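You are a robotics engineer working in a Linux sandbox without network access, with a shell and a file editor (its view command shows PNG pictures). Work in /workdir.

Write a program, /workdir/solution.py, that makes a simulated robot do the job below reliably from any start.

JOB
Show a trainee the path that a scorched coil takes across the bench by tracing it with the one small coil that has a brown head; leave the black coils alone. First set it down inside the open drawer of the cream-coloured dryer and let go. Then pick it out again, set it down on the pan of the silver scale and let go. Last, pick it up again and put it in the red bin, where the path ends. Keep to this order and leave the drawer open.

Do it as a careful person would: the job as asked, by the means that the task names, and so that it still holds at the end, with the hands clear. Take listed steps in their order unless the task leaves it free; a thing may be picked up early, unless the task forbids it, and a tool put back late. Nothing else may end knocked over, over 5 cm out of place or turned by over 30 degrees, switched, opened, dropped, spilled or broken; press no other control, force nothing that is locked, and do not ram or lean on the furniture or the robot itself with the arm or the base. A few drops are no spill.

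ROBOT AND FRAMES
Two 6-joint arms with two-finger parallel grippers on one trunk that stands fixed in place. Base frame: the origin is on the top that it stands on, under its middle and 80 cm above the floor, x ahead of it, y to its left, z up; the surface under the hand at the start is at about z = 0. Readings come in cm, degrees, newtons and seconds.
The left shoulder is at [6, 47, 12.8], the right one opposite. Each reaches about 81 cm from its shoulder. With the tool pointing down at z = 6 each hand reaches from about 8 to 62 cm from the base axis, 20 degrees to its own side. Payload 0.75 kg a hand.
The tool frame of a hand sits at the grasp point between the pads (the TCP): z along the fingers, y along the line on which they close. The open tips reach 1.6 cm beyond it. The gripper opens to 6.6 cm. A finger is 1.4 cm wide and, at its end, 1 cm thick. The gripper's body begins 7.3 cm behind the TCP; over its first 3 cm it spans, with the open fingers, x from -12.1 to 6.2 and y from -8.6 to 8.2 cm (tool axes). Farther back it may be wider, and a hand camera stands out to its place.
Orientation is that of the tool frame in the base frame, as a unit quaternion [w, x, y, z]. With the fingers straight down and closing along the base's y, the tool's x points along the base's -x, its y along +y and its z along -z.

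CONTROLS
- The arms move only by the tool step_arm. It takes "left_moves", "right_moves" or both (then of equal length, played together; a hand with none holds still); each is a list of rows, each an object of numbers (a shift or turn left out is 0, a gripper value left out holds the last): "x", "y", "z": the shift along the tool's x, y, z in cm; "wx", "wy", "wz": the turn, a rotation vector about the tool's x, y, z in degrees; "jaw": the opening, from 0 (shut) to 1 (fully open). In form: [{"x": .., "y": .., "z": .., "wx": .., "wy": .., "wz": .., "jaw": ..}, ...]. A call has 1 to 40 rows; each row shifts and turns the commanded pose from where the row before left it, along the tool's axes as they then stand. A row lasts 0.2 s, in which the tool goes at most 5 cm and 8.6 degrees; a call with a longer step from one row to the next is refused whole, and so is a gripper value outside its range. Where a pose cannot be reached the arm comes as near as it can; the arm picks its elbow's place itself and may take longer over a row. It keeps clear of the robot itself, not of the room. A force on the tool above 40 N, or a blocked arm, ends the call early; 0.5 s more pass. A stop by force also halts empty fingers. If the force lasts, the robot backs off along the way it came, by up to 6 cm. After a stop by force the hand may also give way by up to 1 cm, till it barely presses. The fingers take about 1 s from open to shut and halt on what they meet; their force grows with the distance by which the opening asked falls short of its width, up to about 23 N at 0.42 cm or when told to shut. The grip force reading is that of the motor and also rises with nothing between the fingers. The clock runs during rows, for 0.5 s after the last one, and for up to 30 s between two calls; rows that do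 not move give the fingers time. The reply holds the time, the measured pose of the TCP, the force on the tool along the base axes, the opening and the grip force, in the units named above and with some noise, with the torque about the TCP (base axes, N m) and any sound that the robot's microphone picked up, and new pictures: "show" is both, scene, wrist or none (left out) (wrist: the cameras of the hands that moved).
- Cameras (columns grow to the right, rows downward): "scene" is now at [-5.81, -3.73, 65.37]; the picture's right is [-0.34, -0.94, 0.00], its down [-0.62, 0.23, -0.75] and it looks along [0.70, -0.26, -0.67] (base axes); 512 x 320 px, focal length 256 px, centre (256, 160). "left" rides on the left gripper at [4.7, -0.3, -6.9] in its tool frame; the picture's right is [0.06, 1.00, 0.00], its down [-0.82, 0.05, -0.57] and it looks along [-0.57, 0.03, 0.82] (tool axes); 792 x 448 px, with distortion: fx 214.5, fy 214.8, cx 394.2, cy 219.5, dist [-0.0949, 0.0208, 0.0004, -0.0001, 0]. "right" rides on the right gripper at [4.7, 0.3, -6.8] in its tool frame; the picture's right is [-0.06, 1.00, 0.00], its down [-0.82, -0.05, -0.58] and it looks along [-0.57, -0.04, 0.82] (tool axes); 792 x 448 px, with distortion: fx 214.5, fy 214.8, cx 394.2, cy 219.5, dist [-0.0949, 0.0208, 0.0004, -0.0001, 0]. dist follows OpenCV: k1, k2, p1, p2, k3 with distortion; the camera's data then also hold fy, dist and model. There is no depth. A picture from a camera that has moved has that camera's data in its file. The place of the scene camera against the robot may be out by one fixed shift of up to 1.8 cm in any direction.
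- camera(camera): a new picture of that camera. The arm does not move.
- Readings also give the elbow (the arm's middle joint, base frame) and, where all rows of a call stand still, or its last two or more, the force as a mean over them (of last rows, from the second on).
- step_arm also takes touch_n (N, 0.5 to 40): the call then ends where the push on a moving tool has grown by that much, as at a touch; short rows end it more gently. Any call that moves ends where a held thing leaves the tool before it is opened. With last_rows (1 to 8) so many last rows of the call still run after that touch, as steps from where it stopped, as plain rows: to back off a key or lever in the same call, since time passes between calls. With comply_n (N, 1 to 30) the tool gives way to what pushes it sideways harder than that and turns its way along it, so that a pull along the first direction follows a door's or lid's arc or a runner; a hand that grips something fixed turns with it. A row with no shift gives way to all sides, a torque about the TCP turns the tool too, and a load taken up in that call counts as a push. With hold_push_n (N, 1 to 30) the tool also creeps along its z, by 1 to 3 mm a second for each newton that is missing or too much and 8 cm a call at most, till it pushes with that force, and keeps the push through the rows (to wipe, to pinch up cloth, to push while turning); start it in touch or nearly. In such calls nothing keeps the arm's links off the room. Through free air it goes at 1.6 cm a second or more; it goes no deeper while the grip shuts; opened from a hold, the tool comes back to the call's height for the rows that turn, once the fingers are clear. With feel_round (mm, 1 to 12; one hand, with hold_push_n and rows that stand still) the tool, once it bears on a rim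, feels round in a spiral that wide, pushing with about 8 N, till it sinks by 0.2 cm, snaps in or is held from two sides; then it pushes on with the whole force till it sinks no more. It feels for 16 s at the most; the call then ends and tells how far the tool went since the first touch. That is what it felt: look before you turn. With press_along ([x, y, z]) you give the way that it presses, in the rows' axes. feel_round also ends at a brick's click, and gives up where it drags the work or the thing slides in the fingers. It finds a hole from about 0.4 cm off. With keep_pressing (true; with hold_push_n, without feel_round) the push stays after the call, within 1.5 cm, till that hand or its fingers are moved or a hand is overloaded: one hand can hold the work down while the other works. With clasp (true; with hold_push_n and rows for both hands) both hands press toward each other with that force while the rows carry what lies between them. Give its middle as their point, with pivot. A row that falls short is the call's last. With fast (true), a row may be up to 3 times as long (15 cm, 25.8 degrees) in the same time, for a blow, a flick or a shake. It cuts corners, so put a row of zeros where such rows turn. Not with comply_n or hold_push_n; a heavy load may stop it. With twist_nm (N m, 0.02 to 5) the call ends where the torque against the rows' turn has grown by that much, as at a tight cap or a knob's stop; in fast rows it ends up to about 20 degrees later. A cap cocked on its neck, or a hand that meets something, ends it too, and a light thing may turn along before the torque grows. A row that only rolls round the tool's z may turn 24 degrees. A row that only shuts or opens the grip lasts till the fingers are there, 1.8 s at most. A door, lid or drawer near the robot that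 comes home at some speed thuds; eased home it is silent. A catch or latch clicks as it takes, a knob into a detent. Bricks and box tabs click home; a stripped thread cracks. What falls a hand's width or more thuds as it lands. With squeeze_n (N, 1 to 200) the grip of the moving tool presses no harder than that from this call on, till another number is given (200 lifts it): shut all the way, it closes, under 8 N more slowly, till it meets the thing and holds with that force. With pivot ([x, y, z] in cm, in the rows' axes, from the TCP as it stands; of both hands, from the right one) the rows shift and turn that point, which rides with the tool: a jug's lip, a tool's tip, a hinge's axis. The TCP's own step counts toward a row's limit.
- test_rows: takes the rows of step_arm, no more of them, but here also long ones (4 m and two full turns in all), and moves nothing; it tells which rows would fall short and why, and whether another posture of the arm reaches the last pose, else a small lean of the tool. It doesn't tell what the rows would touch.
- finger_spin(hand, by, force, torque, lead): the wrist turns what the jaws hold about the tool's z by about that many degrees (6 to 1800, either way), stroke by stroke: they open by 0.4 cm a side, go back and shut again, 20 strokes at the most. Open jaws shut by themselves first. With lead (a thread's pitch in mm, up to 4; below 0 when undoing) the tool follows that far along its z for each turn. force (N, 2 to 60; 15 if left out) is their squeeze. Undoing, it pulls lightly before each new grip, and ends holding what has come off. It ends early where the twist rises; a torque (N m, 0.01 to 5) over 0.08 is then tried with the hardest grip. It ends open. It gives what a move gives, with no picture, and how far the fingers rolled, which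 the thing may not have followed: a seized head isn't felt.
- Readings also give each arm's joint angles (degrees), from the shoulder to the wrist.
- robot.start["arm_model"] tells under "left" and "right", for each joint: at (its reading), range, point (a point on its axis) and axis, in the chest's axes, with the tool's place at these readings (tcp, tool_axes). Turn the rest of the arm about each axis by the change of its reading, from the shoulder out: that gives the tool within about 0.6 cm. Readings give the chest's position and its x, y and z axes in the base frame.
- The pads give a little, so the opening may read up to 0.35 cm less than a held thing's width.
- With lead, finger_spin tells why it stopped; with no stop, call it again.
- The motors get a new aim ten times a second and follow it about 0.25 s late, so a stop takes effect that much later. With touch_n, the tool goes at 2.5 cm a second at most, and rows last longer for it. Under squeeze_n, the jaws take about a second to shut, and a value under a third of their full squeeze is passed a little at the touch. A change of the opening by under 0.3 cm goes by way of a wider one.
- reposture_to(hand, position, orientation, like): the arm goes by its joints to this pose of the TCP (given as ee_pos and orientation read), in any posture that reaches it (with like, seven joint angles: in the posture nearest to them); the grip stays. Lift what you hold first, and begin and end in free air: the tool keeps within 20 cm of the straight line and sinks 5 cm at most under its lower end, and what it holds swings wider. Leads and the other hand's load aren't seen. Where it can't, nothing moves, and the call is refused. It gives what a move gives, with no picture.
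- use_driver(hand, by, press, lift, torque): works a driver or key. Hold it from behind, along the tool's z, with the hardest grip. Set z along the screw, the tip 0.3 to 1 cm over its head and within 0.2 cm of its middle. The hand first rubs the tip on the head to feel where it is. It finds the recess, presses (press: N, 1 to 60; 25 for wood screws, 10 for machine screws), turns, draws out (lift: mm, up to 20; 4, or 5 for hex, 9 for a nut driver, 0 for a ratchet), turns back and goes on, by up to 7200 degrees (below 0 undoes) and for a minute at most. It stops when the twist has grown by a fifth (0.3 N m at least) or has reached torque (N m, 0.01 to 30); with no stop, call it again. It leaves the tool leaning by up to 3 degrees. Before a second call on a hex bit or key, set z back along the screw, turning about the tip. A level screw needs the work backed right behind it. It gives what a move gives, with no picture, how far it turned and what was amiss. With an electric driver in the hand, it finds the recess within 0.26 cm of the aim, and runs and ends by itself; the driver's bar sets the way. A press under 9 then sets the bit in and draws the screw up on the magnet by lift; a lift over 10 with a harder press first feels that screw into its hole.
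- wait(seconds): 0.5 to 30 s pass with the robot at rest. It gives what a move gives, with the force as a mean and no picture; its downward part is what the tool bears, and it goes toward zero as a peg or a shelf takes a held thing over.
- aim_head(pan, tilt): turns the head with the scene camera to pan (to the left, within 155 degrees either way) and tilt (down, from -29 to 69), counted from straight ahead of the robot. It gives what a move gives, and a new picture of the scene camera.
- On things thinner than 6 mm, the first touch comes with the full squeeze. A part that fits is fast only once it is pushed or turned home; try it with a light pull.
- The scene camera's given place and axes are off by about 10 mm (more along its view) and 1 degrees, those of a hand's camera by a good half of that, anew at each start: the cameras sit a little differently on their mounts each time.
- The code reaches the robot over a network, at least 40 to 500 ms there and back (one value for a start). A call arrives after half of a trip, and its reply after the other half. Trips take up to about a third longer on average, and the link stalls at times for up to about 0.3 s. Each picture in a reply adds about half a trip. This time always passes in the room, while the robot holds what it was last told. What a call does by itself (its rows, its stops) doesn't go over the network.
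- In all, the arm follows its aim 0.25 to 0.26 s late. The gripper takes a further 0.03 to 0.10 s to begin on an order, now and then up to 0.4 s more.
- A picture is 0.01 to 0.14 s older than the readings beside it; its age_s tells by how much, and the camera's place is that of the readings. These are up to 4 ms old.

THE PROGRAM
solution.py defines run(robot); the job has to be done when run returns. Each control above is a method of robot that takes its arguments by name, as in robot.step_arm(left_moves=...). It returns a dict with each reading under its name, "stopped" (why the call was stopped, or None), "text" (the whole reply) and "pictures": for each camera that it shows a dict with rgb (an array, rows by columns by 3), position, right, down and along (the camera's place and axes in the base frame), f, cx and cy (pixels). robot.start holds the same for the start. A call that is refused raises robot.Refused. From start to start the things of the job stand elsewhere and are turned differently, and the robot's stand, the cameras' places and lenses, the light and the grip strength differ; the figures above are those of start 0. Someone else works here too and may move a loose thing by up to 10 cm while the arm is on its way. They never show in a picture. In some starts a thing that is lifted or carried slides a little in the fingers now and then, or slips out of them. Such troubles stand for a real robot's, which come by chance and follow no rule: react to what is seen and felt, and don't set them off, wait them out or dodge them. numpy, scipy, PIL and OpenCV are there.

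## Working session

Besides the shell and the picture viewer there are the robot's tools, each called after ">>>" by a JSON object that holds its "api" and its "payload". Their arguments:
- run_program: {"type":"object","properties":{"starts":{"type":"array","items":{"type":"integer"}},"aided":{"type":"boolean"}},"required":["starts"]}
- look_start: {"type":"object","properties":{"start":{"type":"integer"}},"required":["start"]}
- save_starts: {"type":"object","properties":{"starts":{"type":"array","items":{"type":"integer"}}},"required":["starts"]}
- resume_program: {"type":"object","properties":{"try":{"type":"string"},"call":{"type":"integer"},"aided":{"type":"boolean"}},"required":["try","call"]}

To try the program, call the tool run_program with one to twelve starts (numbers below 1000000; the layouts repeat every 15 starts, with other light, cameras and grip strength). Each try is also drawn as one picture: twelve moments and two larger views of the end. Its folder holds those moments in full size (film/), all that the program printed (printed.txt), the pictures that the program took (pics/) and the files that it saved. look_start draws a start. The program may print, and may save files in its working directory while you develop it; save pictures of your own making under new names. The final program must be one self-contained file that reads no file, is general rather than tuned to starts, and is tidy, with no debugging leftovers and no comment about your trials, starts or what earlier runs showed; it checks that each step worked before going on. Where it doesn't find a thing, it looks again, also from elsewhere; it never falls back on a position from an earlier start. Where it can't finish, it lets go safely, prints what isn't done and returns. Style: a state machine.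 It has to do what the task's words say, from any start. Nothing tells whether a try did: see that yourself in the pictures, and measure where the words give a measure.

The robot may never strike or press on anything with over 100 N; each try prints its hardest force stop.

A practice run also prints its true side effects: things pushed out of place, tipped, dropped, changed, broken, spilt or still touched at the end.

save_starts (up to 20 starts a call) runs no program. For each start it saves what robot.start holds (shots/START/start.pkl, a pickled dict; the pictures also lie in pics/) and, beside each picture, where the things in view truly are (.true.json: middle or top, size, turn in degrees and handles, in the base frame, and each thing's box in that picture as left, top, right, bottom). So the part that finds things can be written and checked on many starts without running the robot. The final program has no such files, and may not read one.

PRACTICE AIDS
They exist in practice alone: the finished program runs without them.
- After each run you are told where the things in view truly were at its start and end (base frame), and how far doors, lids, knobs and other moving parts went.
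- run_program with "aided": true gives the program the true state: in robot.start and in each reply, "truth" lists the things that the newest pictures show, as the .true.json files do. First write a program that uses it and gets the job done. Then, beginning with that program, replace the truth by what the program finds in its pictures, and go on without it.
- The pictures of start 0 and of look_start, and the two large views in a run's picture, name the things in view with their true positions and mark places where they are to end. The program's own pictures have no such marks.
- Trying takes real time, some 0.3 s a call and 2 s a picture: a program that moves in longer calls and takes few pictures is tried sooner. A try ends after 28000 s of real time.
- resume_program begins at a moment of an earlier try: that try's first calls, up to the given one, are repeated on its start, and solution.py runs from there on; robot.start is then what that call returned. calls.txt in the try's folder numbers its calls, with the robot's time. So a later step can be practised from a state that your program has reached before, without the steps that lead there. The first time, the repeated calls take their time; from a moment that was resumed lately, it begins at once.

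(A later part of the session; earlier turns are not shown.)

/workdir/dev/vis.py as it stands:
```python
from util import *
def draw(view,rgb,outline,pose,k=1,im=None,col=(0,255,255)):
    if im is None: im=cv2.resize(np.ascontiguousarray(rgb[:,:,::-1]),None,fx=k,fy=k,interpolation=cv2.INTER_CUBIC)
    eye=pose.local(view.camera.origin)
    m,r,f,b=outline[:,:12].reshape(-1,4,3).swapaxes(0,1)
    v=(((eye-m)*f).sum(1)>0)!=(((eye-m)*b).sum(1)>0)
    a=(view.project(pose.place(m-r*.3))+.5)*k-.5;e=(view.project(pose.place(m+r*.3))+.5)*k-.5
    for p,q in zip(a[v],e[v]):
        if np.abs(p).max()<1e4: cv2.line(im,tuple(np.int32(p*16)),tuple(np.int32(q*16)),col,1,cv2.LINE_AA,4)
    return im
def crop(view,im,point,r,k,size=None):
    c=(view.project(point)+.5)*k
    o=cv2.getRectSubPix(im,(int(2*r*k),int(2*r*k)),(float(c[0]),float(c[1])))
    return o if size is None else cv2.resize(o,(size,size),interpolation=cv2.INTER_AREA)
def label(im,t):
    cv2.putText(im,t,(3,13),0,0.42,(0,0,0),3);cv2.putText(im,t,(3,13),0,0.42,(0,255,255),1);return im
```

>>> {"api": "run_program", "payload": {"starts": [0,1,2,3,4,5,9,10], "aided": true}}

```text
start 0: the program ran to its end; ended at 244 s after 163 calls; force stops 0; side effects: none; picture: runs/009_start0/film.png
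truly, at the start (base frame, cm): coil part middle [29.2, -22.0, 3.4], turned 73.0 degrees; dryer drawer tray top [35.0, -49.0, 3.0], turned -90.0 degrees; parts scale pan top [60.6, -25.5, 1.8], turned -90.0 degrees; reject bin middle [46.9, 0.5, 2.5], turned -138.0 degrees; coil part middle [38.4, 48.8, 14.2], turned -92.0 degrees; coil part middle [47.2, 48.6, 14.2], turned -91.0 degrees; coil part middle [47.1, 42.5, 14.2], turned -91.0 degrees; coil part middle [47.3, 54.7, 14.2], turned -91.0 degrees; coil part middle [29.5, 42.9, 14.2], turned -91.0 degrees; coil part middle [38.2, 36.6, 14.2], turned -91.0 degrees; coil part middle [29.7, 55.0, 14.2], turned -91.0 degrees; coil part middle [38.7, 61.0, 14.2], turned -91.0 degrees; coil part middle [47.0, 36.5, 14.2], turned -91.0 degrees; dryer power switch middle [48.0, -40.5, 15.6], turned to 0.0 degrees (shut 0.0, open 90.0); coil part middle [29.8, 61.2, 14.2], turned -90.0 degrees; rework tray middle [45.0, 48.5, 6.0], turned -91.0 degrees
truly, at the end (base frame, cm): coil part middle [34.0, -49.1, 3.7], turned 91.0 degrees; dryer drawer tray top [35.2, -49.0, 3.0], turned -90.0 degrees; parts scale pan top [60.6, -25.5, 1.8], turned -90.0 degrees; reject bin middle [46.9, 0.5, 2.5], turned -138.0 degrees; dryer drawer middle [30.7, -49.0, 4.9], slid to 15.79 (shut 0.0, open 16.0); dryer heat switch middle [48.0, -49.0, 15.6], turned to 0.0 degrees (shut 0.0, open 90.0); coil part middle [38.4, 48.8, 14.2], turned -92.0 degrees; dryer power switch middle [48.0, -40.5, 15.6], turned to 0.0 degrees (shut 0.0, open 90.0); coil part middle [47.2, 48.6, 14.2], turned -91.0 degrees; coil part middle [47.1, 42.5, 14.2], turned -91.0 degrees; coil part middle [47.3, 54.7, 14.2], turned -91.0 degrees; coil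 part middle [29.5, 42.9, 14.2], turned -91.0 degrees; coil part middle [38.2, 36.6, 14.2], turned -91.0 degrees; coil part middle [29.7, 55.0, 14.2], turned -91.0 degrees; coil part middle [38.7, 61.0, 14.2], turned -91.0 degrees; coil part middle [47.0, 36.5, 14.2], turned -91.0 degrees
truly, parts that move: dryer power switch turns from 0 (shut) to 90 (open) degrees: 0 at the start, 0 to 0 on the way, 0 at the end; dryer heat switch turns from 0 (shut) to 90 (open) degrees: 0 at the start, 0 to 0 on the way, 0 at the end; dryer drawer slides from 0 (shut) to 160 (open) mm: 160 at the start, 157.7 to 160 on the way, 157.9 at the end; parts scale tare button slides from 0 (shut) to 2 (open) mm: -0 at the start, -0 to -0 on the way, -0 at the end
The coil is on its place at the dryer's drawer
Not done: the coil to the scale, the coil to the red bin
clea surv find chec appr gras carr set_ find chec appr gras carr set_ carr set_ carr set_ carr set_ carr set_ give | 244.0 s, real 515

start 1: the program ran to its end; ended at 212 s after 92 calls; force stops 0; side effects: none; picture: runs/009_start1/film.png
truly, at the start (base frame, cm): coil part middle [1.7, -31.0, 3.4], turned 66.0 degrees; dryer drawer tray top [35.0, -49.0, 3.0], turned -90.0 degrees; parts scale pan top [33.5, -25.5, 1.8], turned -90.0 degrees; reject bin middle [22.7, -7.5, 2.5], turned 58.0 degrees; coil part middle [38.4, 48.8, 14.2], turned -92.0 degrees; coil part middle [47.2, 48.6, 14.2], turned -91.0 degrees; coil part middle [47.1, 42.5, 14.2], turned -91.0 degrees; coil part middle [47.3, 54.7, 14.2], turned -91.0 degrees; coil part middle [38.2, 36.6, 14.2], turned -91.0 degrees; coil part middle [29.5, 42.9, 14.2], turned -91.0 degrees; coil part middle [29.7, 55.0, 14.2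], turned -91.0 degrees; coil part middle [47.0, 36.5, 14.2], turned -91.0 degrees; dryer power switch middle [48.0, -40.5, 15.6], turned to 0.0 degrees (shut 0.0, open 90.0); coil part middle [38.7, 61.0, 14.2], turned -91.0 degrees; dryer heat switch middle [48.0, -49.0, 15.6], turned to 0.0 degrees (shut 0.0, open 90.0); coil part middle [29.8, 61.2, 14.2], turned -90.0 degrees
truly, at the end (base frame, cm): coil part middle [23.0, -7.8, 3.8], turned -32.0 degrees; dryer drawer tray top [35.2, -49.0, 3.0], turned -90.0 degrees; parts scale pan top [33.5, -25.5, 1.8], turned -90.0 degrees; reject bin middle [22.7, -7.5, 2.5], turned 58.0 degrees; coil part middle [38.4, 48.8, 14.2], turned -92.0 degrees; coil part middle [47.2, 48.6, 14.2], turned -91.0 degrees; coil part middle [47.1, 42.5, 14.2], turned -91.0 degrees; coil part middle [47.3, 54.7, 14.2], turned -91.0 degrees; coil part middle [38.2, 36.6, 14.2], turned -91.0 degrees; coil part middle [29.5, 42.9, 14.2], turned -91.0 degrees; coil part middle [29.7, 55.0, 14.2], turned -91.0 degrees; coil part middle [38.7, 61.0, 14.2], turned -91.0 degrees; coil part middle [47.0, 36.5, 14.2], turned -91.0 degrees; coil part middle [47.4, 60.9, 14.2], turned -91.0 degrees; coil part middle [29.8, 61.2, 14.2], turned -90.0 degrees; rework tray middle [45.0, 48.5, 6.0], turned -91.0 degrees
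truly, parts that move: dryer power switch turns from 0 (shut) to 90 (open) degrees: 0 at the start, 0 to 0 on the way, 0 at the end; dryer heat switch turns from 0 (shut) to 90 (open) degrees: 0 at the start, 0 to 0 on the way, 0 at the end; parts scale tare button slides from 0 (shut) to 2 (open) mm: -0 at the start, -0 to -0 on the way, -0 at the end; dryer drawer slides from 0 (shut) to 160 (open) mm: 160 at the start, 157.7 to 160 on the way, 157.7 at the end; dryer start button slides from 0 (shut) to 4 (open) mm: -0 at the start, -0 to -0 on the way, -0 at the end
The coil is on its place at the dryer's drawer
The coil is on its place at the scale
The coil is on its place at the red bin
The path is traced
clea surv find chec appr gras carr set_ find chec appr gras carr set_ find chec appr gras carr set_ find chec fini | 211.8 s, real 430

start 2: the program ran to its end; ended at 159 s after 51 calls; force stops 0; side effects: none; picture: runs/009_start2/film.png
truly, at the start (base frame, cm): coil part middle [0.8, -31.4, 3.4], turned 79.0 degrees; dryer drawer tray top [35.0, -49.0, 3.0], turned -90.0 degrees; parts scale pan top [38.6, -25.5, 1.8], turned -90.0 degrees; reject bin middle [13.8, -12.3, 2.5], turned -120.0 degrees; coil part middle [38.4, 48.8, 14.2], turned -92.0 degrees; coil part middle [47.2, 48.6, 14.2], turned -91.0 degrees; coil part middle [47.1, 42.5, 14.2], turned -91.0 degrees; coil part middle [47.3, 54.7, 14.2], turned -91.0 degrees; coil part middle [38.2, 36.6, 14.2], turned -91.0 degrees; coil part middle [29.5, 42.9, 14.2], turned -91.0 degrees; coil part middle [29.7, 55.0, 14.2], turned -91.0 degrees; coil part middle [38.7, 61.0, 14.2], turned -91.0 degrees; coil part middle [47.0, 36.5, 14.2], turned -91.0 degrees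; coil part middle [47.4, 60.9, 14.2], turned -91.0 degrees; coil part middle [29.8, 61.2, 14.2], turned -90.0 degrees; dryer power switch middle [48.0, -40.5, 15.6], turned to 0.0 degrees (shut 0.0, open 90.0)
truly, at the end (base frame, cm): coil part middle [39.3, -48.1, 3.7], turned -88.0 degrees; dryer drawer tray top [35.2, -49.0, 3.0], turned -90.0 degrees; parts scale pan top [38.6, -25.5, 1.8], turned -90.0 degrees; reject bin middle [13.8, -12.3, 2.5], turned -120.0 degrees; coil part middle [38.4, 48.8, 14.2], turned -92.0 degrees; dryer drawer middle [30.7, -49.0, 4.9], slid to 15.83 (shut 0.0, open 16.0); coil part middle [47.2, 48.6, 14.2], turned -91.0 degrees; coil part middle [47.1, 42.5, 14.2], turned -91.0 degrees; coil part middle [47.3, 54.7, 14.2], turned -91.0 degrees; coil part middle [29.5, 42.9, 14.2], turned -91.0 degrees; coil part middle [38.2, 36.6, 14.2], turned -91.0 degrees; coil part middle [29.7, 55.0, 14.2], turned -91.0 degrees; coil part middle [38.7, 61.0, 14.2], turned -91.0 degrees; coil part middle [47.0, 36.5, 14.2], turned -91.0 degrees; dryer heat switch middle [48.0, -49.0, 15.6], turned to 0.0 degrees (shut 0.0, open 90.0); coil part middle [47.4, 60.9, 14.2], turned -91.0 degrees
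truly, parts that move: dryer power switch turns from 0 (shut) to 90 (open) degrees: 0 at the start, 0 to 0 on the way, 0 at the end; dryer drawer slides from 0 (shut) to 160 (open) mm: 160 at the start, 158.3 to 160 on the way, 158.3 at the end; dryer heat switch turns from 0 (shut) to 90 (open) degrees: 0 at the start, 0 to 0 on the way, 0 at the end; dryer start button slides from 0 (shut) to 4 (open) mm: -0 at the start, -0 to -0 on the way, -0 at the end
The coil is on its place at the dryer's drawer
There is no room for the hand at the coil
There is no room for the hand at the coil
There is no room for the hand at the coil
There is no room for the hand at the coil
There is no room for the hand at the coil
Not done: the coil to the scale, the coil to the red bin
clea surv find chec appr gras carr set_ find chec appr find chec appr find chec appr find chec appr find chec appr find chec give | 159.2 s, real 329

start 3: the program ran to its end; ended at 228 s after 90 calls; force stops 0; side effects: none; picture: runs/009_start3/film.png
truly, at the start (base frame, cm): coil part middle [36.3, -18.9, 3.4], turned 80.0 degrees; dryer drawer tray top [35.0, -49.0, 3.0], turned -90.0 degrees; parts scale pan top [57.7, -25.5, 1.8], turned -90.0 degrees; reject bin middle [49.0, 5.6, 2.5], turned 151.0 degrees; coil part middle [38.4, 48.8, 14.2], turned -92.0 degrees; coil part middle [47.2, 48.6, 14.2], turned -91.0 degrees; coil part middle [47.1, 42.5, 14.2], turned -91.0 degrees; coil part middle [47.3, 54.7, 14.2], turned -91.0 degrees; coil part middle [29.5, 42.9, 14.2], turned -91.0 degrees; coil part middle [38.2, 36.6, 14.2], turned -91.0 degrees; coil part middle [29.7, 55.0, 14.2], turned -91.0 degrees; coil part middle [38.7, 61.0, 14.2], turned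 -91.0 degrees; rework tray middle [45.0, 48.5, 6.0], turned -91.0 degrees; coil part middle [47.0, 36.5, 14.2], turned -91.0 degrees; coil part middle [47.4, 60.9, 14.2], turned -91.0 degrees; coil part middle [29.8, 61.2, 14.2], turned -90.0 degrees
truly, at the end (base frame, cm): coil part middle [48.6, 4.1, 3.8], turned 153.0 degrees; dryer drawer tray top [35.1, -49.0, 3.0], turned -90.0 degrees; parts scale pan top [57.7, -25.5, 1.8], turned -90.0 degrees; reject bin middle [49.0, 5.6, 2.5], turned 151.0 degrees; coil part middle [38.4, 48.8, 14.2], turned -92.0 degrees; coil part middle [47.2, 48.6, 14.2], turned -91.0 degrees; coil part middle [47.1, 42.5, 14.2], turned -91.0 degrees; coil part middle [47.3, 54.7, 14.2], turned -91.0 degrees; coil part middle [29.5, 42.9, 14.2], turned -91.0 degrees; coil part middle [38.2, 36.6, 14.2], turned -91.0 degrees; coil part middle [29.7, 55.0, 14.2], turned -91.0 degrees; coil part middle [38.7, 61.0, 14.2], turned -91.0 degrees; rework tray middle [45.0, 48.5, 6.0], turned -91.0 degrees; coil part middle [47.0, 36.5, 14.2], turned -91.0 degrees; coil part middle [47.4, 60.9, 14.2], turned -91.0 degrees; coil part middle [29.8, 61.2, 14.2], turned -90.0 degrees
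truly, parts that move: dryer drawer slides from 0 (shut) to 160 (open) mm: 160 at the start, 158.7 to 160 on the way, 158.9 at the end; dryer heat switch turns from 0 (shut) to 90 (open) degrees: 0 at the start, 0 to 0 on the way, 0 at the end; dryer power switch turns from 0 (shut) to 90 (open) degrees: 0 at the start, 0 to 0 on the way, 0 at the end
The coil is on its place at the dryer's drawer
The coil is on its place at the scale
The coil is on its place at the red bin
The path is traced
clea surv find chec appr gras carr set_ find chec appr gras carr set_ find chec appr gras carr set_ find chec fini | 227.8 s, real 458

start 4: the program ran to its end; ended at 209 s after 100 calls; force stops 0; side effects: none; picture: runs/009_start4/film.png
truly, at the start (base frame, cm): coil part middle [8.0, -16.7, 3.4], turned 132.0 degrees; dryer drawer tray top [35.0, -34.0, 3.0], turned -90.0 degrees; parts scale pan top [33.1, -10.5, 1.8], turned -90.0 degrees; reject bin middle [8.4, 17.1, 2.5], turned -22.0 degrees; dryer start button middle [48.0, -42.5, 14.6], slid to -0.0 (shut 0.0, open 0.4); dryer heat switch middle [48.0, -34.0, 15.6], turned to 0.0 degrees (shut 0.0, open 90.0); dryer power switch middle [48.0, -25.5, 15.6], turned to 0.0 degrees (shut 0.0, open 90.0); parts scale middle [31.3, -10.5, 0.9], turned -90.0 degrees; dryer drawer middle [30.5, -34.0, 4.9], slid to 16.0 (shut 0.0, open 16.0); press lever middle [29.9, 29.0, 27.8], turned to -0.0 degrees (shut 0.0, open 65.0); parts scale tare button middle [22.7, -16.0, 1.9], slid to -0.0 (shut 0.0, open 0.2); lid middle [55.0, -58.0, 10.6], turned -90.0 degrees; pass bin middle [46.3, 15.0, 2.5], turned -90.0 degrees; antistatic brush middle [27.0, -55.0, 1.7], turned -20.0 degrees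; press ram middle [28.5, 33.0, 16.8], slid to -0.0 (shut 0.0, open 3.1); drying salt tub middle [55.0, -58.0, 5.4], turned -90.0 degrees
truly, at the end (base frame, cm): coil part middle [8.3, 17.5, 3.8], turned -156.0 degrees; dryer drawer tray top [35.1, -34.0, 3.0], turned -90.0 degrees; parts scale pan top [33.1, -10.5, 1.8], turned -90.0 degrees; reject bin middle [8.4, 17.1, 2.5], turned -22.0 degrees; press lever middle [29.9, 29.0, 27.8], turned to -0.0 degrees (shut 0.0, open 65.0); coil part middle [38.2, 51.6, 14.2], turned -91.0 degrees; coil part middle [47.0, 51.5, 14.2], turned -91.0 degrees; press ram middle [28.5, 33.0, 16.8], slid to -0.0 (shut 0.0, open 3.1); coil part middle [47.1, 57.5, 14.2], turned -91.0 degrees; coil part middle [29.6, 57.9, 14.2], turned -91.0 degrees; coil part middle [38.4, 63.8, 14.2], turned -92.0 degrees; coil part middle [47.2, 63.6, 14.2], turned -91.0 degrees; coil part middle [47.3, 69.7, 14.2], turned -91.0 degrees; coil part middle [29.7, 70.0, 14.2], turned -91.0 degrees; rework tray middle [45.0, 63.5, 6.0], turned -91.0 degrees; parts scale tare button middle [22.7, -16.0, 1.9], slid to -0.0 (shut 0.0, open 0.2)
truly, parts that move: dryer start button slides from 0 (shut) to 4 (open) mm: -0 at the start, -0 to -0 on the way, -0 at the end; dryer heat switch turns from 0 (shut) to 90 (open) degrees: 0 at the start, 0 to 0 on the way, 0 at the end; dryer power switch turns from 0 (shut) to 90 (open) degrees: 0 at the start, 0 to 0 on the way, 0 at the end; dryer drawer slides from 0 (shut) to 160 (open) mm: 160 at the start, 159.1 to 160 on the way, 159.1 at the end; press lever turns from 0 (shut) to 65 (open) degrees: -0 at the start, -0 to -0 on the way, -0 at the end; parts scale tare button slides from 0 (shut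) to 2 (open) mm: -0 at the start, -0 to -0 on the way, -0 at the end; press ram slides from 0 (shut) to 31 (open) mm: -0 at the start, -0 to -0 on the way, -0 at the end; alcohol spray bottle trigger turns from 0 (shut) to 20 (open) degrees: -0 at the start, -0 to -0 on the way, -0 at the end
The coil is on its place at the dryer's drawer
The coil is on its place at the scale
The coil is on its place at the red bin
A move ended early: right hand out of reach, approached as far as the arm can
A move ended early: right hand out of reach, approached as far as the arm can
A move ended early: right hand out of reach, approached as far as the arm can
A move ended early: right hand out of reach, approached as far as the arm can
A move ended early: right hand out of reach, approached as far as the arm can
A move ended early: right hand out of reach, approached as far as the arm can
Not done: 
clea surv find chec appr gras carr set_ find chec appr gras carr set_ find chec appr gras carr set_ find chec fini reco reco reco reco reco give | 208.6 s, real 434

start 5: the program ran to its end; ended at 182 s after 92 calls; force stops 0; side effects: none; picture: runs/009_start5/film.png
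truly, at the start (base frame, cm): coil part middle [21.5, -35.3, 3.4], turned 46.0 degrees; dryer drawer tray top [35.0, -54.0, 3.0], turned -90.0 degrees; parts scale pan top [41.8, -20.7, 1.8], turned -90.0 degrees; reject bin middle [19.7, -0.9, 2.5], turned -83.0 degrees; coil part middle [29.7, 50.1, 14.2], turned -91.0 degrees; coil part middle [29.8, 56.2, 14.2], turned -90.0 degrees; coil part middle [38.4, 43.8, 14.2], turned -92.0 degrees; coil part middle [29.5, 37.9, 14.2], turned -91.0 degrees; coil part middle [38.6, 56.0, 14.2], turned -91.0 degrees; coil part middle [47.3, 49.7, 14.2], turned -91.0 degrees; coil part middle [47.2, 43.6, 14.2], turned -91.0 degrees; coil part middle [38.2, 31.6, 14.2], turned -91.0 degrees; coil part middle [47.4, 55.9, 14.2], turned -91.0 degrees; coil part middle [47.1, 37.6, 14.2], turned -91.0 degrees; coil part middle [38.4, 69.0, 14.2], turned -90.0 degrees; rework tray middle [45.0, 43.5, 6.0], turned -91.0 degrees
truly, at the end (base frame, cm): coil part middle [19.9, -0.9, 3.8], turned 172.0 degrees; dryer drawer tray top [35.1, -54.0, 3.0], turned -90.0 degrees; reject bin middle [19.7, -0.8, 2.5], turned -83.0 degrees; press lever middle [29.8, 9.0, 27.8], turned to -0.0 degrees (shut 0.0, open 65.0); coil part middle [29.7, 50.1, 14.2], turned -91.0 degrees; coil part middle [29.8, 56.2, 14.2], turned -90.0 degrees; coil part middle [38.4, 43.8, 14.2], turned -92.0 degrees; coil part middle [29.5, 37.9, 14.2], turned -91.0 degrees; press ram middle [28.5, 13.1, 16.8], slid to -0.0 (shut 0.0, open 3.1); coil part middle [38.6, 56.0, 14.2], turned -91.0 degrees; coil part middle [47.3, 49.7, 14.2], turned -91.0 degrees; coil part middle [47.2, 43.6, 14.2], turned -91.0 degrees; coil part middle [38.2, 31.6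, 14.2], turned -91.0 degrees; coil part middle [47.4, 55.9, 14.2], turned -91.0 degrees; coil part middle [47.1, 37.6, 14.2], turned -91.0 degrees; coil part middle [38.4, 69.0, 14.2], turned -90.0 degrees
truly, parts that move: dryer power switch turns from 0 (shut) to 90 (open) degrees: 0 at the start, 0 to 0 on the way, 0 at the end; dryer heat switch turns from 0 (shut) to 90 (open) degrees: 0 at the start, 0 to 0 on the way, 0 at the end; parts scale tare button slides from 0 (shut) to 2 (open) mm: -0 at the start, -0 to -0 on the way, -0 at the end; dryer drawer slides from 0 (shut) to 160 (open) mm: 160 at the start, 159 to 160 on the way, 159 at the end; dryer start button slides from 0 (shut) to 4 (open) mm: -0 at the start, -0 to -0 on the way, -0 at the end; press ram slides from 0 (shut) to 31 (open) mm: -0 at the start, -0 to -0 on the way, -0 at the end; press lever turns from 0 (shut) to 65 (open) degrees: -0 at the start, -0 to -0 on the way, -0 at the end
The coil is on its place at the dryer's drawer
The coil is on its place at the scale
The coil is on its place at the red bin
The path is traced
clea surv find chec appr gras carr set_ find chec appr gras carr set_ find chec appr gras carr set_ find chec fini | 182.2 s, real 400

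start 9: the program ran to its end; ended at 193 s after 92 calls; force stops 0; side effects: none; picture: runs/009_start9/film.png
truly, at the start (base frame, cm): coil part middle [32.3, -26.1, 3.4], turned -121.0 degrees; dryer drawer tray top [35.0, -49.0, 3.0], turned -90.0 degrees; parts scale pan top [59.5, -25.5, 1.8], turned -90.0 degrees; reject bin middle [56.8, 3.7, 2.5], turned -172.0 degrees; coil part middle [38.4, 48.8, 14.2], turned -92.0 degrees; coil part middle [47.2, 48.6, 14.2], turned -91.0 degrees; coil part middle [47.1, 42.5, 14.2], turned -91.0 degrees; coil part middle [47.3, 54.7, 14.2], turned -91.0 degrees; coil part middle [38.2, 36.6, 14.2], turned -91.0 degrees; coil part middle [29.5, 42.9, 14.2], turned -91.0 degrees; coil part middle [29.7, 55.0, 14.2], turned -91.0 degrees; coil part middle [47.0, 36.5, 14.2], turned -91.0 degrees; coil part middle [38.7, 61.0, 14.2], turned -91.0 degrees; coil part middle [47.4, 60.9, 14.2], turned -91.0 degrees; coil part middle [29.8, 61.2, 14.2], turned -90.0 degrees; rework tray middle [45.0, 48.5, 6.0], turned -91.0 degrees
truly, at the end (base frame, cm): coil part middle [56.8, 2.3, 3.8], turned -50.0 degrees; dryer drawer tray top [35.1, -49.0, 3.0], turned -90.0 degrees; parts scale pan top [59.5, -25.5, 1.8], turned -90.0 degrees; reject bin middle [56.8, 3.7, 2.5], turned -172.0 degrees; coil part middle [38.4, 48.8, 14.2], turned -92.0 degrees; coil part middle [47.2, 48.6, 14.2], turned -91.0 degrees; coil part middle [47.1, 42.5, 14.2], turned -91.0 degrees; coil part middle [47.3, 54.7, 14.2], turned -91.0 degrees; coil part middle [38.2, 36.6, 14.2], turned -91.0 degrees; coil part middle [29.5, 42.9, 14.2], turned -91.0 degrees; coil part middle [29.7, 55.0, 14.2], turned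 -91.0 degrees; coil part middle [47.0, 36.5, 14.2], turned -91.0 degrees; coil part middle [38.7, 61.0, 14.2], turned -91.0 degrees; coil part middle [47.4, 60.9, 14.2], turned -91.0 degrees; coil part middle [29.8, 61.2, 14.2], turned -90.0 degrees; rework tray middle [45.0, 48.5, 6.0], turned -91.0 degrees
truly, parts that move: dryer power switch turns from 0 (shut) to 90 (open) degrees: 0 at the start, 0 to 0 on the way, 0 at the end; parts scale tare button slides from 0 (shut) to 2 (open) mm: -0 at the start, -0 to -0 on the way, -0 at the end; dryer drawer slides from 0 (shut) to 160 (open) mm: 160 at the start, 158.4 to 160 on the way, 158.8 at the end; dryer heat switch turns from 0 (shut) to 90 (open) degrees: 0 at the start, 0 to 0 on the way, 0 at the end; dryer start button slides from 0 (shut) to 4 (open) mm: -0 at the start, -0 to -0 on the way, -0 at the end
The coil is on its place at the dryer's drawer
The coil is on its place at the scale
The coil is on its place at the red bin
The path is traced
clea surv find chec appr gras carr set_ find chec appr gras carr set_ find chec appr gras carr set_ find chec fini | 193.2 s, real 435

start 10: the program ran to its end; ended at 203 s after 96 calls; force stops 0; side effects: none; picture: runs/009_start10/film.png
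truly, at the start (base frame, cm): coil part middle [7.2, -6.0, 3.4], turned -54.0 degrees; dryer drawer tray top [35.0, -34.0, 3.0], turned -90.0 degrees; parts scale pan top [25.3, -10.5, 1.8], turned -90.0 degrees; reject bin middle [12.4, 13.4, 2.5], turned 91.0 degrees; coil part middle [38.2, 51.6, 14.2], turned -91.0 degrees; coil part middle [47.0, 51.5, 14.2], turned -91.0 degrees; coil part middle [47.1, 57.5, 14.2], turned -91.0 degrees; coil part middle [29.6, 57.9, 14.2], turned -91.0 degrees; press ram middle [28.5, 33.0, 16.8], slid to -0.0 (shut 0.0, open 3.1); press lever middle [29.9, 29.0, 27.8], turned to -0.0 degrees (shut 0.0, open 65.0); coil part middle [38.4, 63.8, 14.2], turned -92.0 degrees; dryer power switch middle [48.0, -25.5, 15.6], turned to 0.0 degrees (shut 0.0, open 90.0); dryer heat switch middle [48.0, -34.0, 15.6], turned to 0.0 degrees (shut 0.0, open 90.0); coil part middle [47.2, 63.6, 14.2], turned -91.0 degrees; dryer drawer middle [30.5, -34.0, 4.9], slid to 16.0 (shut 0.0, open 16.0); dryer start button middle [48.0, -42.5, 14.6], slid to -0.0 (shut 0.0, open 0.4)
truly, at the end (base frame, cm): coil part middle [12.5, 13.7, 3.8], turned 0.0 degrees; dryer drawer tray top [35.0, -34.0, 3.0], turned -90.0 degrees; parts scale pan top [25.3, -10.5, 1.8], turned -90.0 degrees; reject bin middle [12.4, 13.4, 2.5], turned 91.0 degrees; coil part middle [38.2, 51.6, 14.2], turned -91.0 degrees; coil part middle [47.0, 51.5, 14.2], turned -91.0 degrees; coil part middle [47.1, 57.5, 14.2], turned -91.0 degrees; coil part middle [29.6, 57.9, 14.2], turned -91.0 degrees; press ram middle [28.5, 33.0, 16.8], slid to -0.0 (shut 0.0, open 3.1); press lever middle [29.9, 29.0, 27.8], turned to -0.0 degrees (shut 0.0, open 65.0); coil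 part middle [38.4, 63.8, 14.2], turned -92.0 degrees; coil part middle [47.2, 63.6, 14.2], turned -91.0 degrees; rework tray middle [45.0, 63.5, 6.0], turned -91.0 degrees; coil part middle [47.3, 69.7, 14.2], turned -91.0 degrees; coil part middle [29.7, 70.0, 14.2], turned -91.0 degrees; parts scale middle [23.5, -10.5, 0.9], turned -90.0 degrees
truly, parts that move: press ram slides from 0 (shut) to 31 (open) mm: -0 at the start, -0 to -0 on the way, -0 at the end; press lever turns from 0 (shut) to 65 (open) degrees: -0 at the start, -0 to -0 on the way, -0 at the end; dryer power switch turns from 0 (shut) to 90 (open) degrees: 0 at the start, 0 to 0 on the way, 0 at the end; dryer heat switch turns from 0 (shut) to 90 (open) degrees: 0 at the start, 0 to 0 on the way, 0 at the end; dryer drawer slides from 0 (shut) to 160 (open) mm: 160 at the start, 160 to 160 on the way, 160 at the end; dryer start button slides from 0 (shut) to 4 (open) mm: -0 at the start, -0 to -0 on the way, -0 at the end; parts scale tare button slides from 0 (shut) to 2 (open) mm: -0 at the start, -0 to -0 on the way, -0 at the end
The coil is on its place at the dryer's drawer
The coil is on its place at the scale
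The coil is on its place at the red bin
The path is traced
clea surv find chec appr gras carr set_ find chec appr gras carr set_ find chec appr gras carr set_ find chec fini | 202.5 s, real 415
```

```bash
cd /workdir; grep -hE "^  (locate|refit|held)" runs/009_start2/trace.txt | cut -c1-170 | head -5; echo; grep -hE "^  (locate|refit) scale" runs/009_start0/trace.txt | cut -c1-170 | head -5; echo; for s in 1 3 4 5 9 10; do echo $s $(grep -hE "^  (locate|refit)" runs/009_start$s/trace.txt | sed -E 's/^  (.)[a-z]* (...).* (True|False) ([0-9.]+) sup ([0-9.]+).*/\1\2:\5/'); echo "   held" $(grep -hE "^  held" runs/009_start$s/trace.txt | awk '{print $2}'); echo "   coil" $(grep -hE "^  search_coil" runs/009_start$s/trace.txt | awk '{print $2}' | tr -d "[]',"); done; grep -A8 "== finish" runs/009_start4/trace.txt | cut -c1-200; python dev/ev.py 009_start2 | head -14 | paste -s;  python dev/ev.py 009_start0 | head -26 | paste -s
```

```text
  refit dryer's drawer False 0.30 sup 0.00 [ 35.4 -50.6   0.7] yaw -1 tilt 1 was [ 35.4 -50.6   0.7] yaw -1 tilt 1 tilt [0. 0. 0.]
  held 0.33 [ 0.8 -0.   0.3] was [0.5 0.  0.2] turn [  0.9 -10.9  -0.5] now [ 31.3 -49.4  19.8] yaw -105 tilt 1 TRUE [31.3, -48.0, 17.4] -100.0 5
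  locate dryer's drawer True 0.38 sup 0.48 [ 36.2 -47.4   0.4] yaw -6 tilt 3 was [ 35.4 -50.6   0.7] yaw -1 tilt 1 tilt [-2.3  1.5  0. ]
  held 0.48 [ 0.8 -0.   0.2] was [0.5 0.  0.2] turn [ 0.5 -3.6  0.3] now [ 35.2 -50.   14.7] yaw -97 tilt 4 TRUE [35.1, -48.2, 12.3] -90.0 3
  refit dryer's drawer True 0.36 sup 0.47 [ 36.  -48.3   0.4] yaw -6 tilt 1 was [ 35.7 -48.2   0.2] yaw -6 tilt 0 tilt [-2.3  1.5  0. ]

  locate scale True 0.39 sup 0.45 [ 60.4 -25.7   0.2] yaw -1 tilt 1 was [ 59.8 -24.   -0.2] yaw 1 tilt 1 tilt [-1.6  0.5  0. ]
  refit scale True 0.41 sup 0.55 [ 60.  -25.6   0.3] yaw -0 tilt 1 was [ 60.1 -25.8   0.2] yaw -1 tilt 0 tilt [-1.6  0.5  0. ]
  locate scale True 0.40 sup 0.48 [ 60.4 -25.7   0.1] yaw -0 tilt 2 was [ 60.  -25.6   0.3] yaw -0 tilt 1 tilt [-2.3 -1.2 -0. ]
  refit scale True 0.40 sup 0.53 [ 60.6 -25.8   0.3] yaw -0 tilt 0 was [ 60.9 -25.9   0.1] yaw -0 tilt 0 tilt [-2.3 -1.2 -0. ]
  locate scale True 0.37 sup 0.42 [ 60.5 -25.7   0.2] yaw -2 tilt 4 was [ 60.6 -25.8   0.3] yaw -0 tilt 0 tilt [-1.   2.8  0. ]

1 rdry:0.00 ldry:0.56 rdry:0.50 rdry:0.56 lsca:0.51 rsca:0.56 rsca:0.51 lred:0.67 rred:0.72 rred:0.72
   held 0.39 0.41 0.55 0.53 0.48 0.43
   coil 0.64 0.69 0.69 0.68 0.66 0.68 0.64 0.65 0.67 0.65 0.63 0.71 0.72 0.73 0.68 0.66 0.65
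3 rdry:0.45 ldry:0.52 rdry:0.46 rdry:0.61 lsca:0.50 rsca:0.53 rsca:0.58 lred:0.65 rred:0.60 rred:0.74
   held 0.33 0.36 0.50 0.55 0.44 0.40
   coil 0.62 0.65 0.61 0.59 0.64 0.62 0.64 0.65 0.70 0.71 0.68 0.68 0.67 0.61 0.56 0.68 0.60 0.70
4 rdry:0.37 ldry:0.53 rdry:0.51 rdry:0.60 lsca:0.47 rsca:0.52 rsca:0.56 lred:0.45 rred:0.69 rred:0.61
   held 0.35 0.29 0.53 0.55 0.49 0.47
   coil 0.51 0.50 0.67 0.69 0.68 0.67 0.69 0.69 0.68 0.64 0.65 0.65 0.68 0.59 0.60 0.56 0.51 0.68
5 rdry:0.26 ldry:0.46 rdry:0.41 rdry:0.58 lsca:0.44 rsca:0.46 rsca:0.43 lred:0.68 rred:0.67 rred:0.71
   held 0.35 0.31 0.54 0.55 0.46 0.42
   coil 0.61 0.67 0.63 0.59 0.60 0.61 0.61 0.65 0.62 0.64 0.66 0.68 0.66 0.58 0.59 0.54 0.52 0.66
9 rdry:0.21 ldry:0.46 rdry:0.51 rdry:0.61 lsca:0.51 rsca:0.53 rsca:0.65 lred:0.59 rred:0.69 rred:0.69
   held 0.29 0.34 0.55 0.57 0.51 0.42
   coil 0.51 0.61 0.61 0.56 0.55 0.61 0.60 0.61 0.65 0.64 0.67 0.65 0.58 0.66 0.59 0.55 0.55 0.61
10 rdry:0.00 ldry:0.53 rdry:0.47 rdry:0.52 lsca:0.49 rsca:0.48 rsca:0.56 lred:0.65 rred:0.68 rred:0.70
   held 0.35 0.34 0.53 0.56 0.43 0.47
   coil 0.64 0.60 0.66 0.67 0.66 0.64 0.63 0.67 0.68 0.67 0.68 0.71 0.71 0.62 0.69 0.63 0.57 0.66
== finish leg 3 t 197.2 stance [ 87.   60.2  14.4   4.6   3.4 -19. ] op 3.17 TRUE [8.3, 17.5, 3.8] -156.0 0
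      step n=6 t 201.6 at [ 9.  13.1 23.5] err [0.0, 0.0, 0.0] rot [0. 0. 0.] F [0.4, -13.1, -4.6] op 3.17  
== recover leg 3 t 201.6 stance [ 87.1  60.2  23.5   4.7   3.5 -21.6] op 3.17 TRUE [8.3, 17.5, 3.8] -156.0 0
      step n=4 t 202.6 at [ 9.  13.1 23.5] err [0.0, 0.0, 0.0] rot [0. 0. 0.] F [0.2, -4.9, -1.7] op 3.17  
== recover leg 3 t 202.6 stance [ 87.1  60.2  23.5   4.7   3.5 -21.6] op 3.17 TRUE [8.3, 17.5, 3.8] -156.0 0
      step n=4 t 203.4 at [ 9.  13.  23.6] err [0.0, 0.0, 0.0] rot [0. 0. 0.] F [0.3, -9.2, -2.7] op 3.17  
== recover leg 3 t 203.4 stance [ 87.1  60.1  23.6   4.7   3.6 -21.2] op 3.17 TRUE [8.3, 17.5, 3.8] -156.0 0
      step n=4 t 204.3 at [ 9.  12.9 23.8] err [0.0, 0.0, 0.0] rot [0. 0. 0.] F [-0.3, -5.5, -1.0] op 3.17  
== recover leg 3 t 204.3 stance [ 87.2  59.9  23.8   4.7   3.5 -21.2] op 3.17 TRUE [8.3, 17.5, 3.8] -156.0 0
0 coil 33.0	1 refit 33.0	2 coil 42.9	3 coil 48.6	4 coil 53.2	5 coil 57.6	6 held 77.2	7 locate 77.2	8 held 83.2	9 refit 83.2	10 coil 101.1	11 refit 101.1	12 coil 112.2	13 refit 112.2
0 coil 27.0	1 refit 27.0	2 coil 35.7	3 coil 39.3	4 coil 43.1	5 coil 47.6	6 held 58.5	7 locate 58.5	8 held 64.0	9 refit 64.0	10 coil 80.3	11 refit 80.3	12 coil 89.0	13 coil 92.5	14 coil 96.5	15 coil 100.5	16 held 113.1	17 locate 113.1	18 held 116.7	19 refit 116.7	20 held 134.8	21 locate 134.8	22 held 138.8	23 refit 138.8	24 held 158.2	25 locate 158.2
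```

```bash
cd /workdir && awk '/== set_down leg 1/{c++} c==1' runs/009_start0/trace.txt | cut -c1-170 | head -24; echo; awk '/== approach leg 0/{c++} c==1' runs/009_start2/trace.txt | cut -c1-190 | head -52;  python dev/ev.py 009_start2 5 6 9 10
```

```text
== set_down leg 1 t 113.1 stance [ 22.3  54.9  18.2   8.    3.2 -18.4] op 0.57 TRUE [55.9, -28.9, 16.2] 122.0 60
      step n=3 t 115.9 at [ 58.9 -24.4  14.1] err [-0.2, -0.3, -0.05] rot [-0.   0.6  0.1] F [-16.2, -7.5, -2.8] op 0.57  
      step n=1 t 116.7 at [ 58.9 -24.4  14.1] err [-0.17, -0.28, -0.06] rot [-0.   0.6  0.1] F [-15.8, -6.7, -3.0] op 0.57  
  held 0.24 [ 1.  -0.1  0.9] was [0.2 0.  0.9] turn [ -1.  -21.1   1.3] now [ 59.  -24.3  13.3] yaw 119 tilt 1 TRUE [58.0, -27.1, 12.1] 121.0 60
  refit scale True 0.41 sup 0.55 [ 60.  -25.6   0.3] yaw -0 tilt 1 was [ 60.1 -25.8   0.2] yaw -1 tilt 0 tilt [-1.6  0.5  0. ]
      step n=2 t 118.7 at [ 59.3 -23.9  12.2] err [0.07, -0.22, 0.38] rot [ 0.1 -0.1 -0.7] F [2.2, 0.3, 5.5] op 0.57  
      step n=1 t 119.5 at [ 59.1 -23.7  11.7] err [0.12, 0.02, 0.32] rot [ 0.2 -0.2 -0.4] F [0.0, 0.1, 4.3] op 0.57  
      step n=2 t 120.6 at [ 59.  -23.9   9.8] err [0.03, 0.11, 0.36] rot [ 0.2 -0.2 -0.1] F [3.1, 1.5, 5.1] op 0.57  
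      step n=1 t 121.4 at [ 59.  -23.9   9.5] err [-0.0, 0.06, 0.3] rot [ 0.2 -0.2 -0.1] F [2.4, 2.3, 4.2] op 0.57  
      step n=1 t 122.2 at [ 59.  -23.9   9.2] err [0.02, 0.05, 0.34] rot [ 0.2 -0.2 -0.1] F [2.7, 1.6, 5.3] op 0.57  
      step n=1 t 123.0 at [ 59.  -23.9   8.9] err [0.07, 0.08, 0.36] rot [ 0.2 -0.2 -0.1] F [2.4, 0.6, 4.7] op 0.57  
      step n=1 t 123.8 at [ 59.  -23.9   8.6] err [0.04, 0.05, 0.36] rot [ 0.2 -0.2 -0.1] F [1.3, 1.3, 4.8] op 0.57  
      step n=1 t 124.6 at [ 59.  -24.    8.3] err [-0.0, 0.03, 0.35] rot [ 0.1 -0.2 -0.1] F [2.5, 1.7, 5.4] op 0.57  
      step n=1 t 125.4 at [ 59.  -23.9   8. ] err [0.04, 0.06, 0.33] rot [ 0.2 -0.2 -0.1] F [1.7, 1.0, 4.4] op 0.57  
      step n=1 t 126.2 at [ 59.  -23.9   7.8] err [0.09, 0.06, 0.4] rot [ 0.2 -0.2 -0.1] F [1.8, 2.2, 4.7] op 0.57  
      step n=1 t 127.1 at [ 59.  -23.9   7.5] err [0.09, 0.06, 0.41] rot [ 0.2 -0.2 -0.1] F [2.4, 1.3, 5.6] op 0.57  
      step n=1 t 127.9 at [ 59.  -23.9   7.1] err [0.03, 0.05, 0.33] rot [ 0.2 -0.3 -0.1] F [2.7, 1.4, 5.4] op 0.57  
      step n=1 t 128.7 at [ 59.  -23.9   6.9] err [0.1, 0.06, 0.39] rot [ 0.2 -0.2 -0.1] F [2.4, 1.6, 5.1] op 0.57  
      step n=1 t 129.5 at [ 59.  -24.    6.5] err [0.03, 0.03, 0.33] rot [ 0.2 -0.3 -0.1] F [2.0, 2.5, 5.0] op 0.57  
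      step n=1 t 130.3 at [ 59.  -23.9   6.2] err [0.07, 0.05, 0.33] rot [ 0.1 -0.2 -0.1] F [1.8, 2.0, 5.1] op 0.57  
      step n=6 t 132.1 at [ 58.9 -24.   11.4] err [-0.1, -0.02, -2.44] rot [-0.8  2.3  0.1] F [0.7, 0.4, -6.7] op 0.57  
== carry leg 1 t 132.1 stance [ 23.5  57.6  11.4   6.9   2.8 -15.8] op 0.57 TRUE [57.9, -26.8, 9.5] 122.0 63
  vantage [ 21.   55.   18.9   8.8   3.2 -18.2]
      step n=4 t 134.0 at [ 57.6 -27.1  16.9] err [0.26, 0.22, -2.0] rot [-0.6  2.   0.2] F [10.8, 5.0, -2.5] op 0.57  

== approach leg 0 t 33.0 stance [ 91.5  11.7  17.   57.5  20.4 -13.7] op 6.58 TRUE [0.8, -31.4, 3.4] 79.0 0
  hold 0.6 3.8000000000000003 cost 0.6 [106.4  20.4   6.3  55.2  16.4 -11.4] -> 0.0 [-10.8  28.9   9.9  -5.1  -1.6 -20.7]
      step n=2 t 39.9 at [  5.5 -35.5  16.8] err [0.11, -0.02, -0.14] rot [-0.3 -0.5 -0.1] F [7.6, 1.6, 2.8] op 3.8  
      step n=4 t 41.9 at [  2.6 -28.7  12.8] err [0.13, -0.57, -0.18] rot [-0.4 -0.3 -0.2] F [0.6, -9.8, -3.8] op 3.8  
      step n=1 t 42.9 at [  2.6 -28.6  12.8] err [0.11, -0.51, -0.18] rot [-0.2 -0.5 -0. ] F [1.5, -10.4, -1.5] op 3.8  
  search_coil ['0.66', '0.45'] [ -0.5 -28.6   5.7] yaw 72 tilt 2 [ -1.2 -30.5   3.8] TRUE [0.8, -31.4, 3.4] 79.0 0
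      step n=2 t 46.5 at [  1.8 -28.7  11.6] err [0.31, -0.04, 0.18] rot [ 0.6 -1.2  0.1] F [-1.6, -1.5, 7.5] op 3.8  
      step n=1 t 47.5 at [  1.7 -29.1  11.3] err [0.37, 0.11, 0.15] rot [ 0.7 -1.1  0.1] F [0.2, 1.5, 5.3] op 3.8  
      step n=1 t 48.6 at [  1.7 -29.1  11.2] err [0.35, 0.07, 0.11] rot [ 0.6 -1.1  0. ] F [-1.0, 1.1, 4.9] op 3.8  
  search_coil ['0.63', '0.50', '0.40'] [ -0.4 -28.6   5.6] yaw 71 tilt 1 [ -1.1 -30.5   3.6] TRUE [0.8, -31.4, 3.4] 79.0 0
      step n=3 t 52.1 at [  0.5 -29.    8. ] err [0.43, -0.01, 0.18] rot [ 0.5 -1.   0. ] F [2.2, -1.2, 8.7] op 3.8  
      step n=1 t 53.2 at [  0.5 -29.    7.9] err [0.4, -0.04, 0.09] rot [ 0.5 -1.   0. ] F [1.9, -1.3, 6.4] op 3.8  
  search_coil ['0.62', '0.42'] [ -0.5 -28.7   5.2] yaw 71 tilt 1 [ -1.1 -30.6   3.2] TRUE [0.8, -31.4, 3.4] 79.0 0
      step n=2 t 56.6 at [ -0.2 -28.8   6.2] err [0.36, 0.04, 0.15] rot [ 0.2 -0.8 -0. ] F [2.8, 0.8, 7.7] op 3.8  
== grasp leg 0 t 56.6 stance [108.7  19.2   6.2  52.2  17.  -12.5] op 3.8 TRUE [0.8, -31.4, 3.4] 79.0 0
      step n=1 t 57.6 at [ -0.2 -28.8   6.2] err [0.32, 0.02, 0.1] rot [ 0.2 -0.9  0.1] F [2.9, 1.5, 7.1] op 3.8  
  search_coil ['0.64', '0.44'] [  0.1 -29.    5.8] yaw 71 tilt 2 [ -0.6 -30.8   3.8] TRUE [0.8, -31.4, 3.4] 79.0 0
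      step n=2 t 62.4 at [ -0.3 -28.9   6. ] err [0.24, -0.09, -0.06] rot [ 0.  -0.9 -0.2] F [1.7, 0.1, 5.4] op 0.61  
      step n=4 t 64.0 at [ -0.3 -29.2  10.3] err [0.18, -0.39, -0.74] rot [-1.2 -0.8  0. ] F [1.3, 2.4, -10.3] op 0.61  
== carry leg 0 t 64.0 stance [109.6  18.9  10.3  51.1  17.2 -11.5] op 0.61 TRUE [0.9, -31.7, 7.7] 78.0 1
  vantage [ -5.9  26.   20.4  -9.9  -3.3 -20. ]
      step n=40 t 73.2 at [ 30.9 -44.6  19.2] err [-0.94, 5.11, -1.12] rot [ 0.1  1.  17.4] F [-8.4, 0.0, -8.1] op 0.61  
      step n=10 t 76.1 at [ 31.6 -49.4  20.1] err [-0.24, 0.24, -0.21] rot [0.4 0.1 0.6] F [-7.9, 1.7, -7.8] op 0.59  
      step n=1 t 77.2 at [ 31.7 -49.5  20.2] err [-0.19, 0.17, -0.17] rot [ 0.3 -0.   0.4] F [-8.3, 2.1, -7.8] op 0.59  
  held 0.33 [ 0.8 -0.   0.3] was [0.5 0.  0.2] turn [  0.9 -10.9  -0.5] now [ 31.3 -49.4  19.8] yaw -105 tilt 1 TRUE [31.3, -48.0, 17.4] -100.0 5
  locate dryer's drawer True 0.38 sup 0.48 [ 36.2 -47.4   0.4] yaw -6 tilt 3 was [ 35.4 -50.6   0.7] yaw -1 tilt 1 tilt [-2.3  1.5  0. ]
== set_down leg 0 t 77.2 stance [ -5.6  25.8  20.2  -9.5  -5.2 -18.7] op 0.59 TRUE [31.3, -48.0, 17.4] -100.0 5
      step n=4 t 82.1 at [ 35.8 -50.   15.2] err [-0.04, 0.16, 0.38] rot [ 0.  -0.2  0.1] F [-1.0, 1.8, 6.0] op 0.59  
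      step n=1 t 83.2 at [ 35.9 -50.1  15.1] err [0.02, 0.12, 0.29] rot [ 0.1 -0.4  0.1] F [1.5, 0.9, 7.2] op 0.59  
  held 0.48 [ 0.8 -0.   0.2] was [0.5 0.  0.2] turn [ 0.5 -3.6  0.3] now [ 35.2 -50.   14.7] yaw -97 tilt 4 TRUE [35.1, -48.2, 12.3] -90.0 3
  refit dryer's drawer True 0.36 sup 0.47 [ 36.  -48.3   0.4] yaw -6 tilt 1 was [ 35.7 -48.2   0.2] yaw -6 tilt 0 tilt [-2.3  1.5  0. ]
      step n=2 t 85.6 at [ 36.4 -50.2  12.8] err [0.02, 0.16, 0.48] rot [ 0.2 -0.9  0.3] F [1.1, 1.3, 7.7] op 0.59  
      step n=2 t 86.9 at [ 36.5 -50.3  10.6] err [0.13, 0.15, 0.48] rot [ 0.2 -0.9  0.3] F [0.6, 1.0, 7.9] op 0.59  
      step n=1 t 87.9 at [ 36.5 -50.3  10.2] err [0.16, 0.11, 0.39] rot [ 0.2 -0.9  0.3] F [1.4, -0.4, 7.6] op 0.59  
      step n=1 t 89.0 at [ 36.6 -50.3  10. ] err [0.19, 0.11, 0.46] rot [ 0.2 -0.9  0.2] F [0.7, -0.6, 7.8] op 0.59  
      step n=1 t 90.0 at [ 36.5 -50.3   9.7] err [0.16, 0.14, 0.41] rot [ 0.3 -0.9  0.2] F [1.3, -0.1, 7.6] op 0.59  
      step n=1 t 91.1 at [ 36.6 -50.3   9.4] err [0.17, 0.12, 0.48] rot [ 0.3 -0.9  0.3] F [2.7, 2.0, 6.9] op 0.59  
      step n=1 t 92.2 at [ 36.6 -50.4   9.2] err [0.19, 0.09, 0.54] rot [ 0.3 -0.9  0.3] F [1.2, 0.9, 8.9] op 0.59  
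      step n=1 t 93.2 at [ 36.8 -50.4   9.1] err [0.37, 0.03, 0.76] rot [ 0.2 -1.5  0.2] F [0.4, 0.1, 14.3] op 0.58  
      step n=2 t 94.7 at [ 36.6 -50.5   8.7] err [0.22, -0.02, 0.33] rot [ 0.2 -0.7 -0. ] F [2.0, -1.2, 4.3] op 3.21  
      step n=5 t 96.6 at [ 35.1 -50.2  14.1] err [-0.11, 0.14, -1.05] rot [0.6 1.4 0.1] F [2.0, 1.4, -10.6] op 3.21  
== find_coil leg 0 t 96.6 stance [ -6.4  29.3  14.1   0.4   1.1 -14.7] op 3.21 TRUE [39.3, -48.1, 4.0] -88.0 80
  hold 0.6 3.8000000000000003 cost 0.0 [ -6.4  29.9   9.3   0.3   0.1 -20. ] -> 0.0 [ -6.2  29.5   9.6   0.1   0.3 -20.6]
  vantage [ -3.   28.1  20.6  -3.    0.2 -14.7]
      step n=3 t 100.1 at [ 34.1 -48.4  19.7] err [-0.02, 0.05, -0.93] rot [ 0.6  1.5 -0.1] F [1.0, -1.5, -9.9] op 3.21  
      step n=1 t 101.1 at [ 34.1 -48.4  19.7] err [-0.01, 0.07, -0.88] rot [ 0.6  1.4 -0.1] F [2.5, -2.3, -8.7] op 3.21  
  search_coil ['0.62', '0.54', '0.52'] [ 41.6 -50.1   3.7] yaw -94 tilt 84 [ 39.8 -48.    3.6] TRUE [39.3, -48.1, 3.7] -88.0 84
  refit dryer's drawer True 0.46 sup 0.64 [ 35.3 -48.2   0.1] yaw -6 tilt 1 was [ 36.  -48.3   0.4] yaw -6 tilt 1 tilt [-2.3  1.5  0. ]
== check leg 0 t 101.1 stance [ -2.8  28.1  19.7  -3.4   0.6 -13.3] op 3.21 TRUE [39.3, -48.1, 3.7] -88.0 84
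== approach leg 1 t 101.1 stance [ -2.8  28.1  19.7  -3.4   0.6 -13.3] op 3.21 TRUE [39.3, -48.1, 3.7] -88.0 84
  hold 0.6 3.8000000000000003 cost 102.6 [ -4.9  35.1   4.7   0.8   0.6 -40. ] -> 3.1 [ 27.4  38.7   4.5 -43.1 -28.3 -29.7]
      step n=5 t 107.6 at [ 33.3 -48.5  26.6] err [0.11, 0.0, -0.94] rot [0.5 1.4 0.1] F [1.0, 0.4, -8.6] op 3.21  
```

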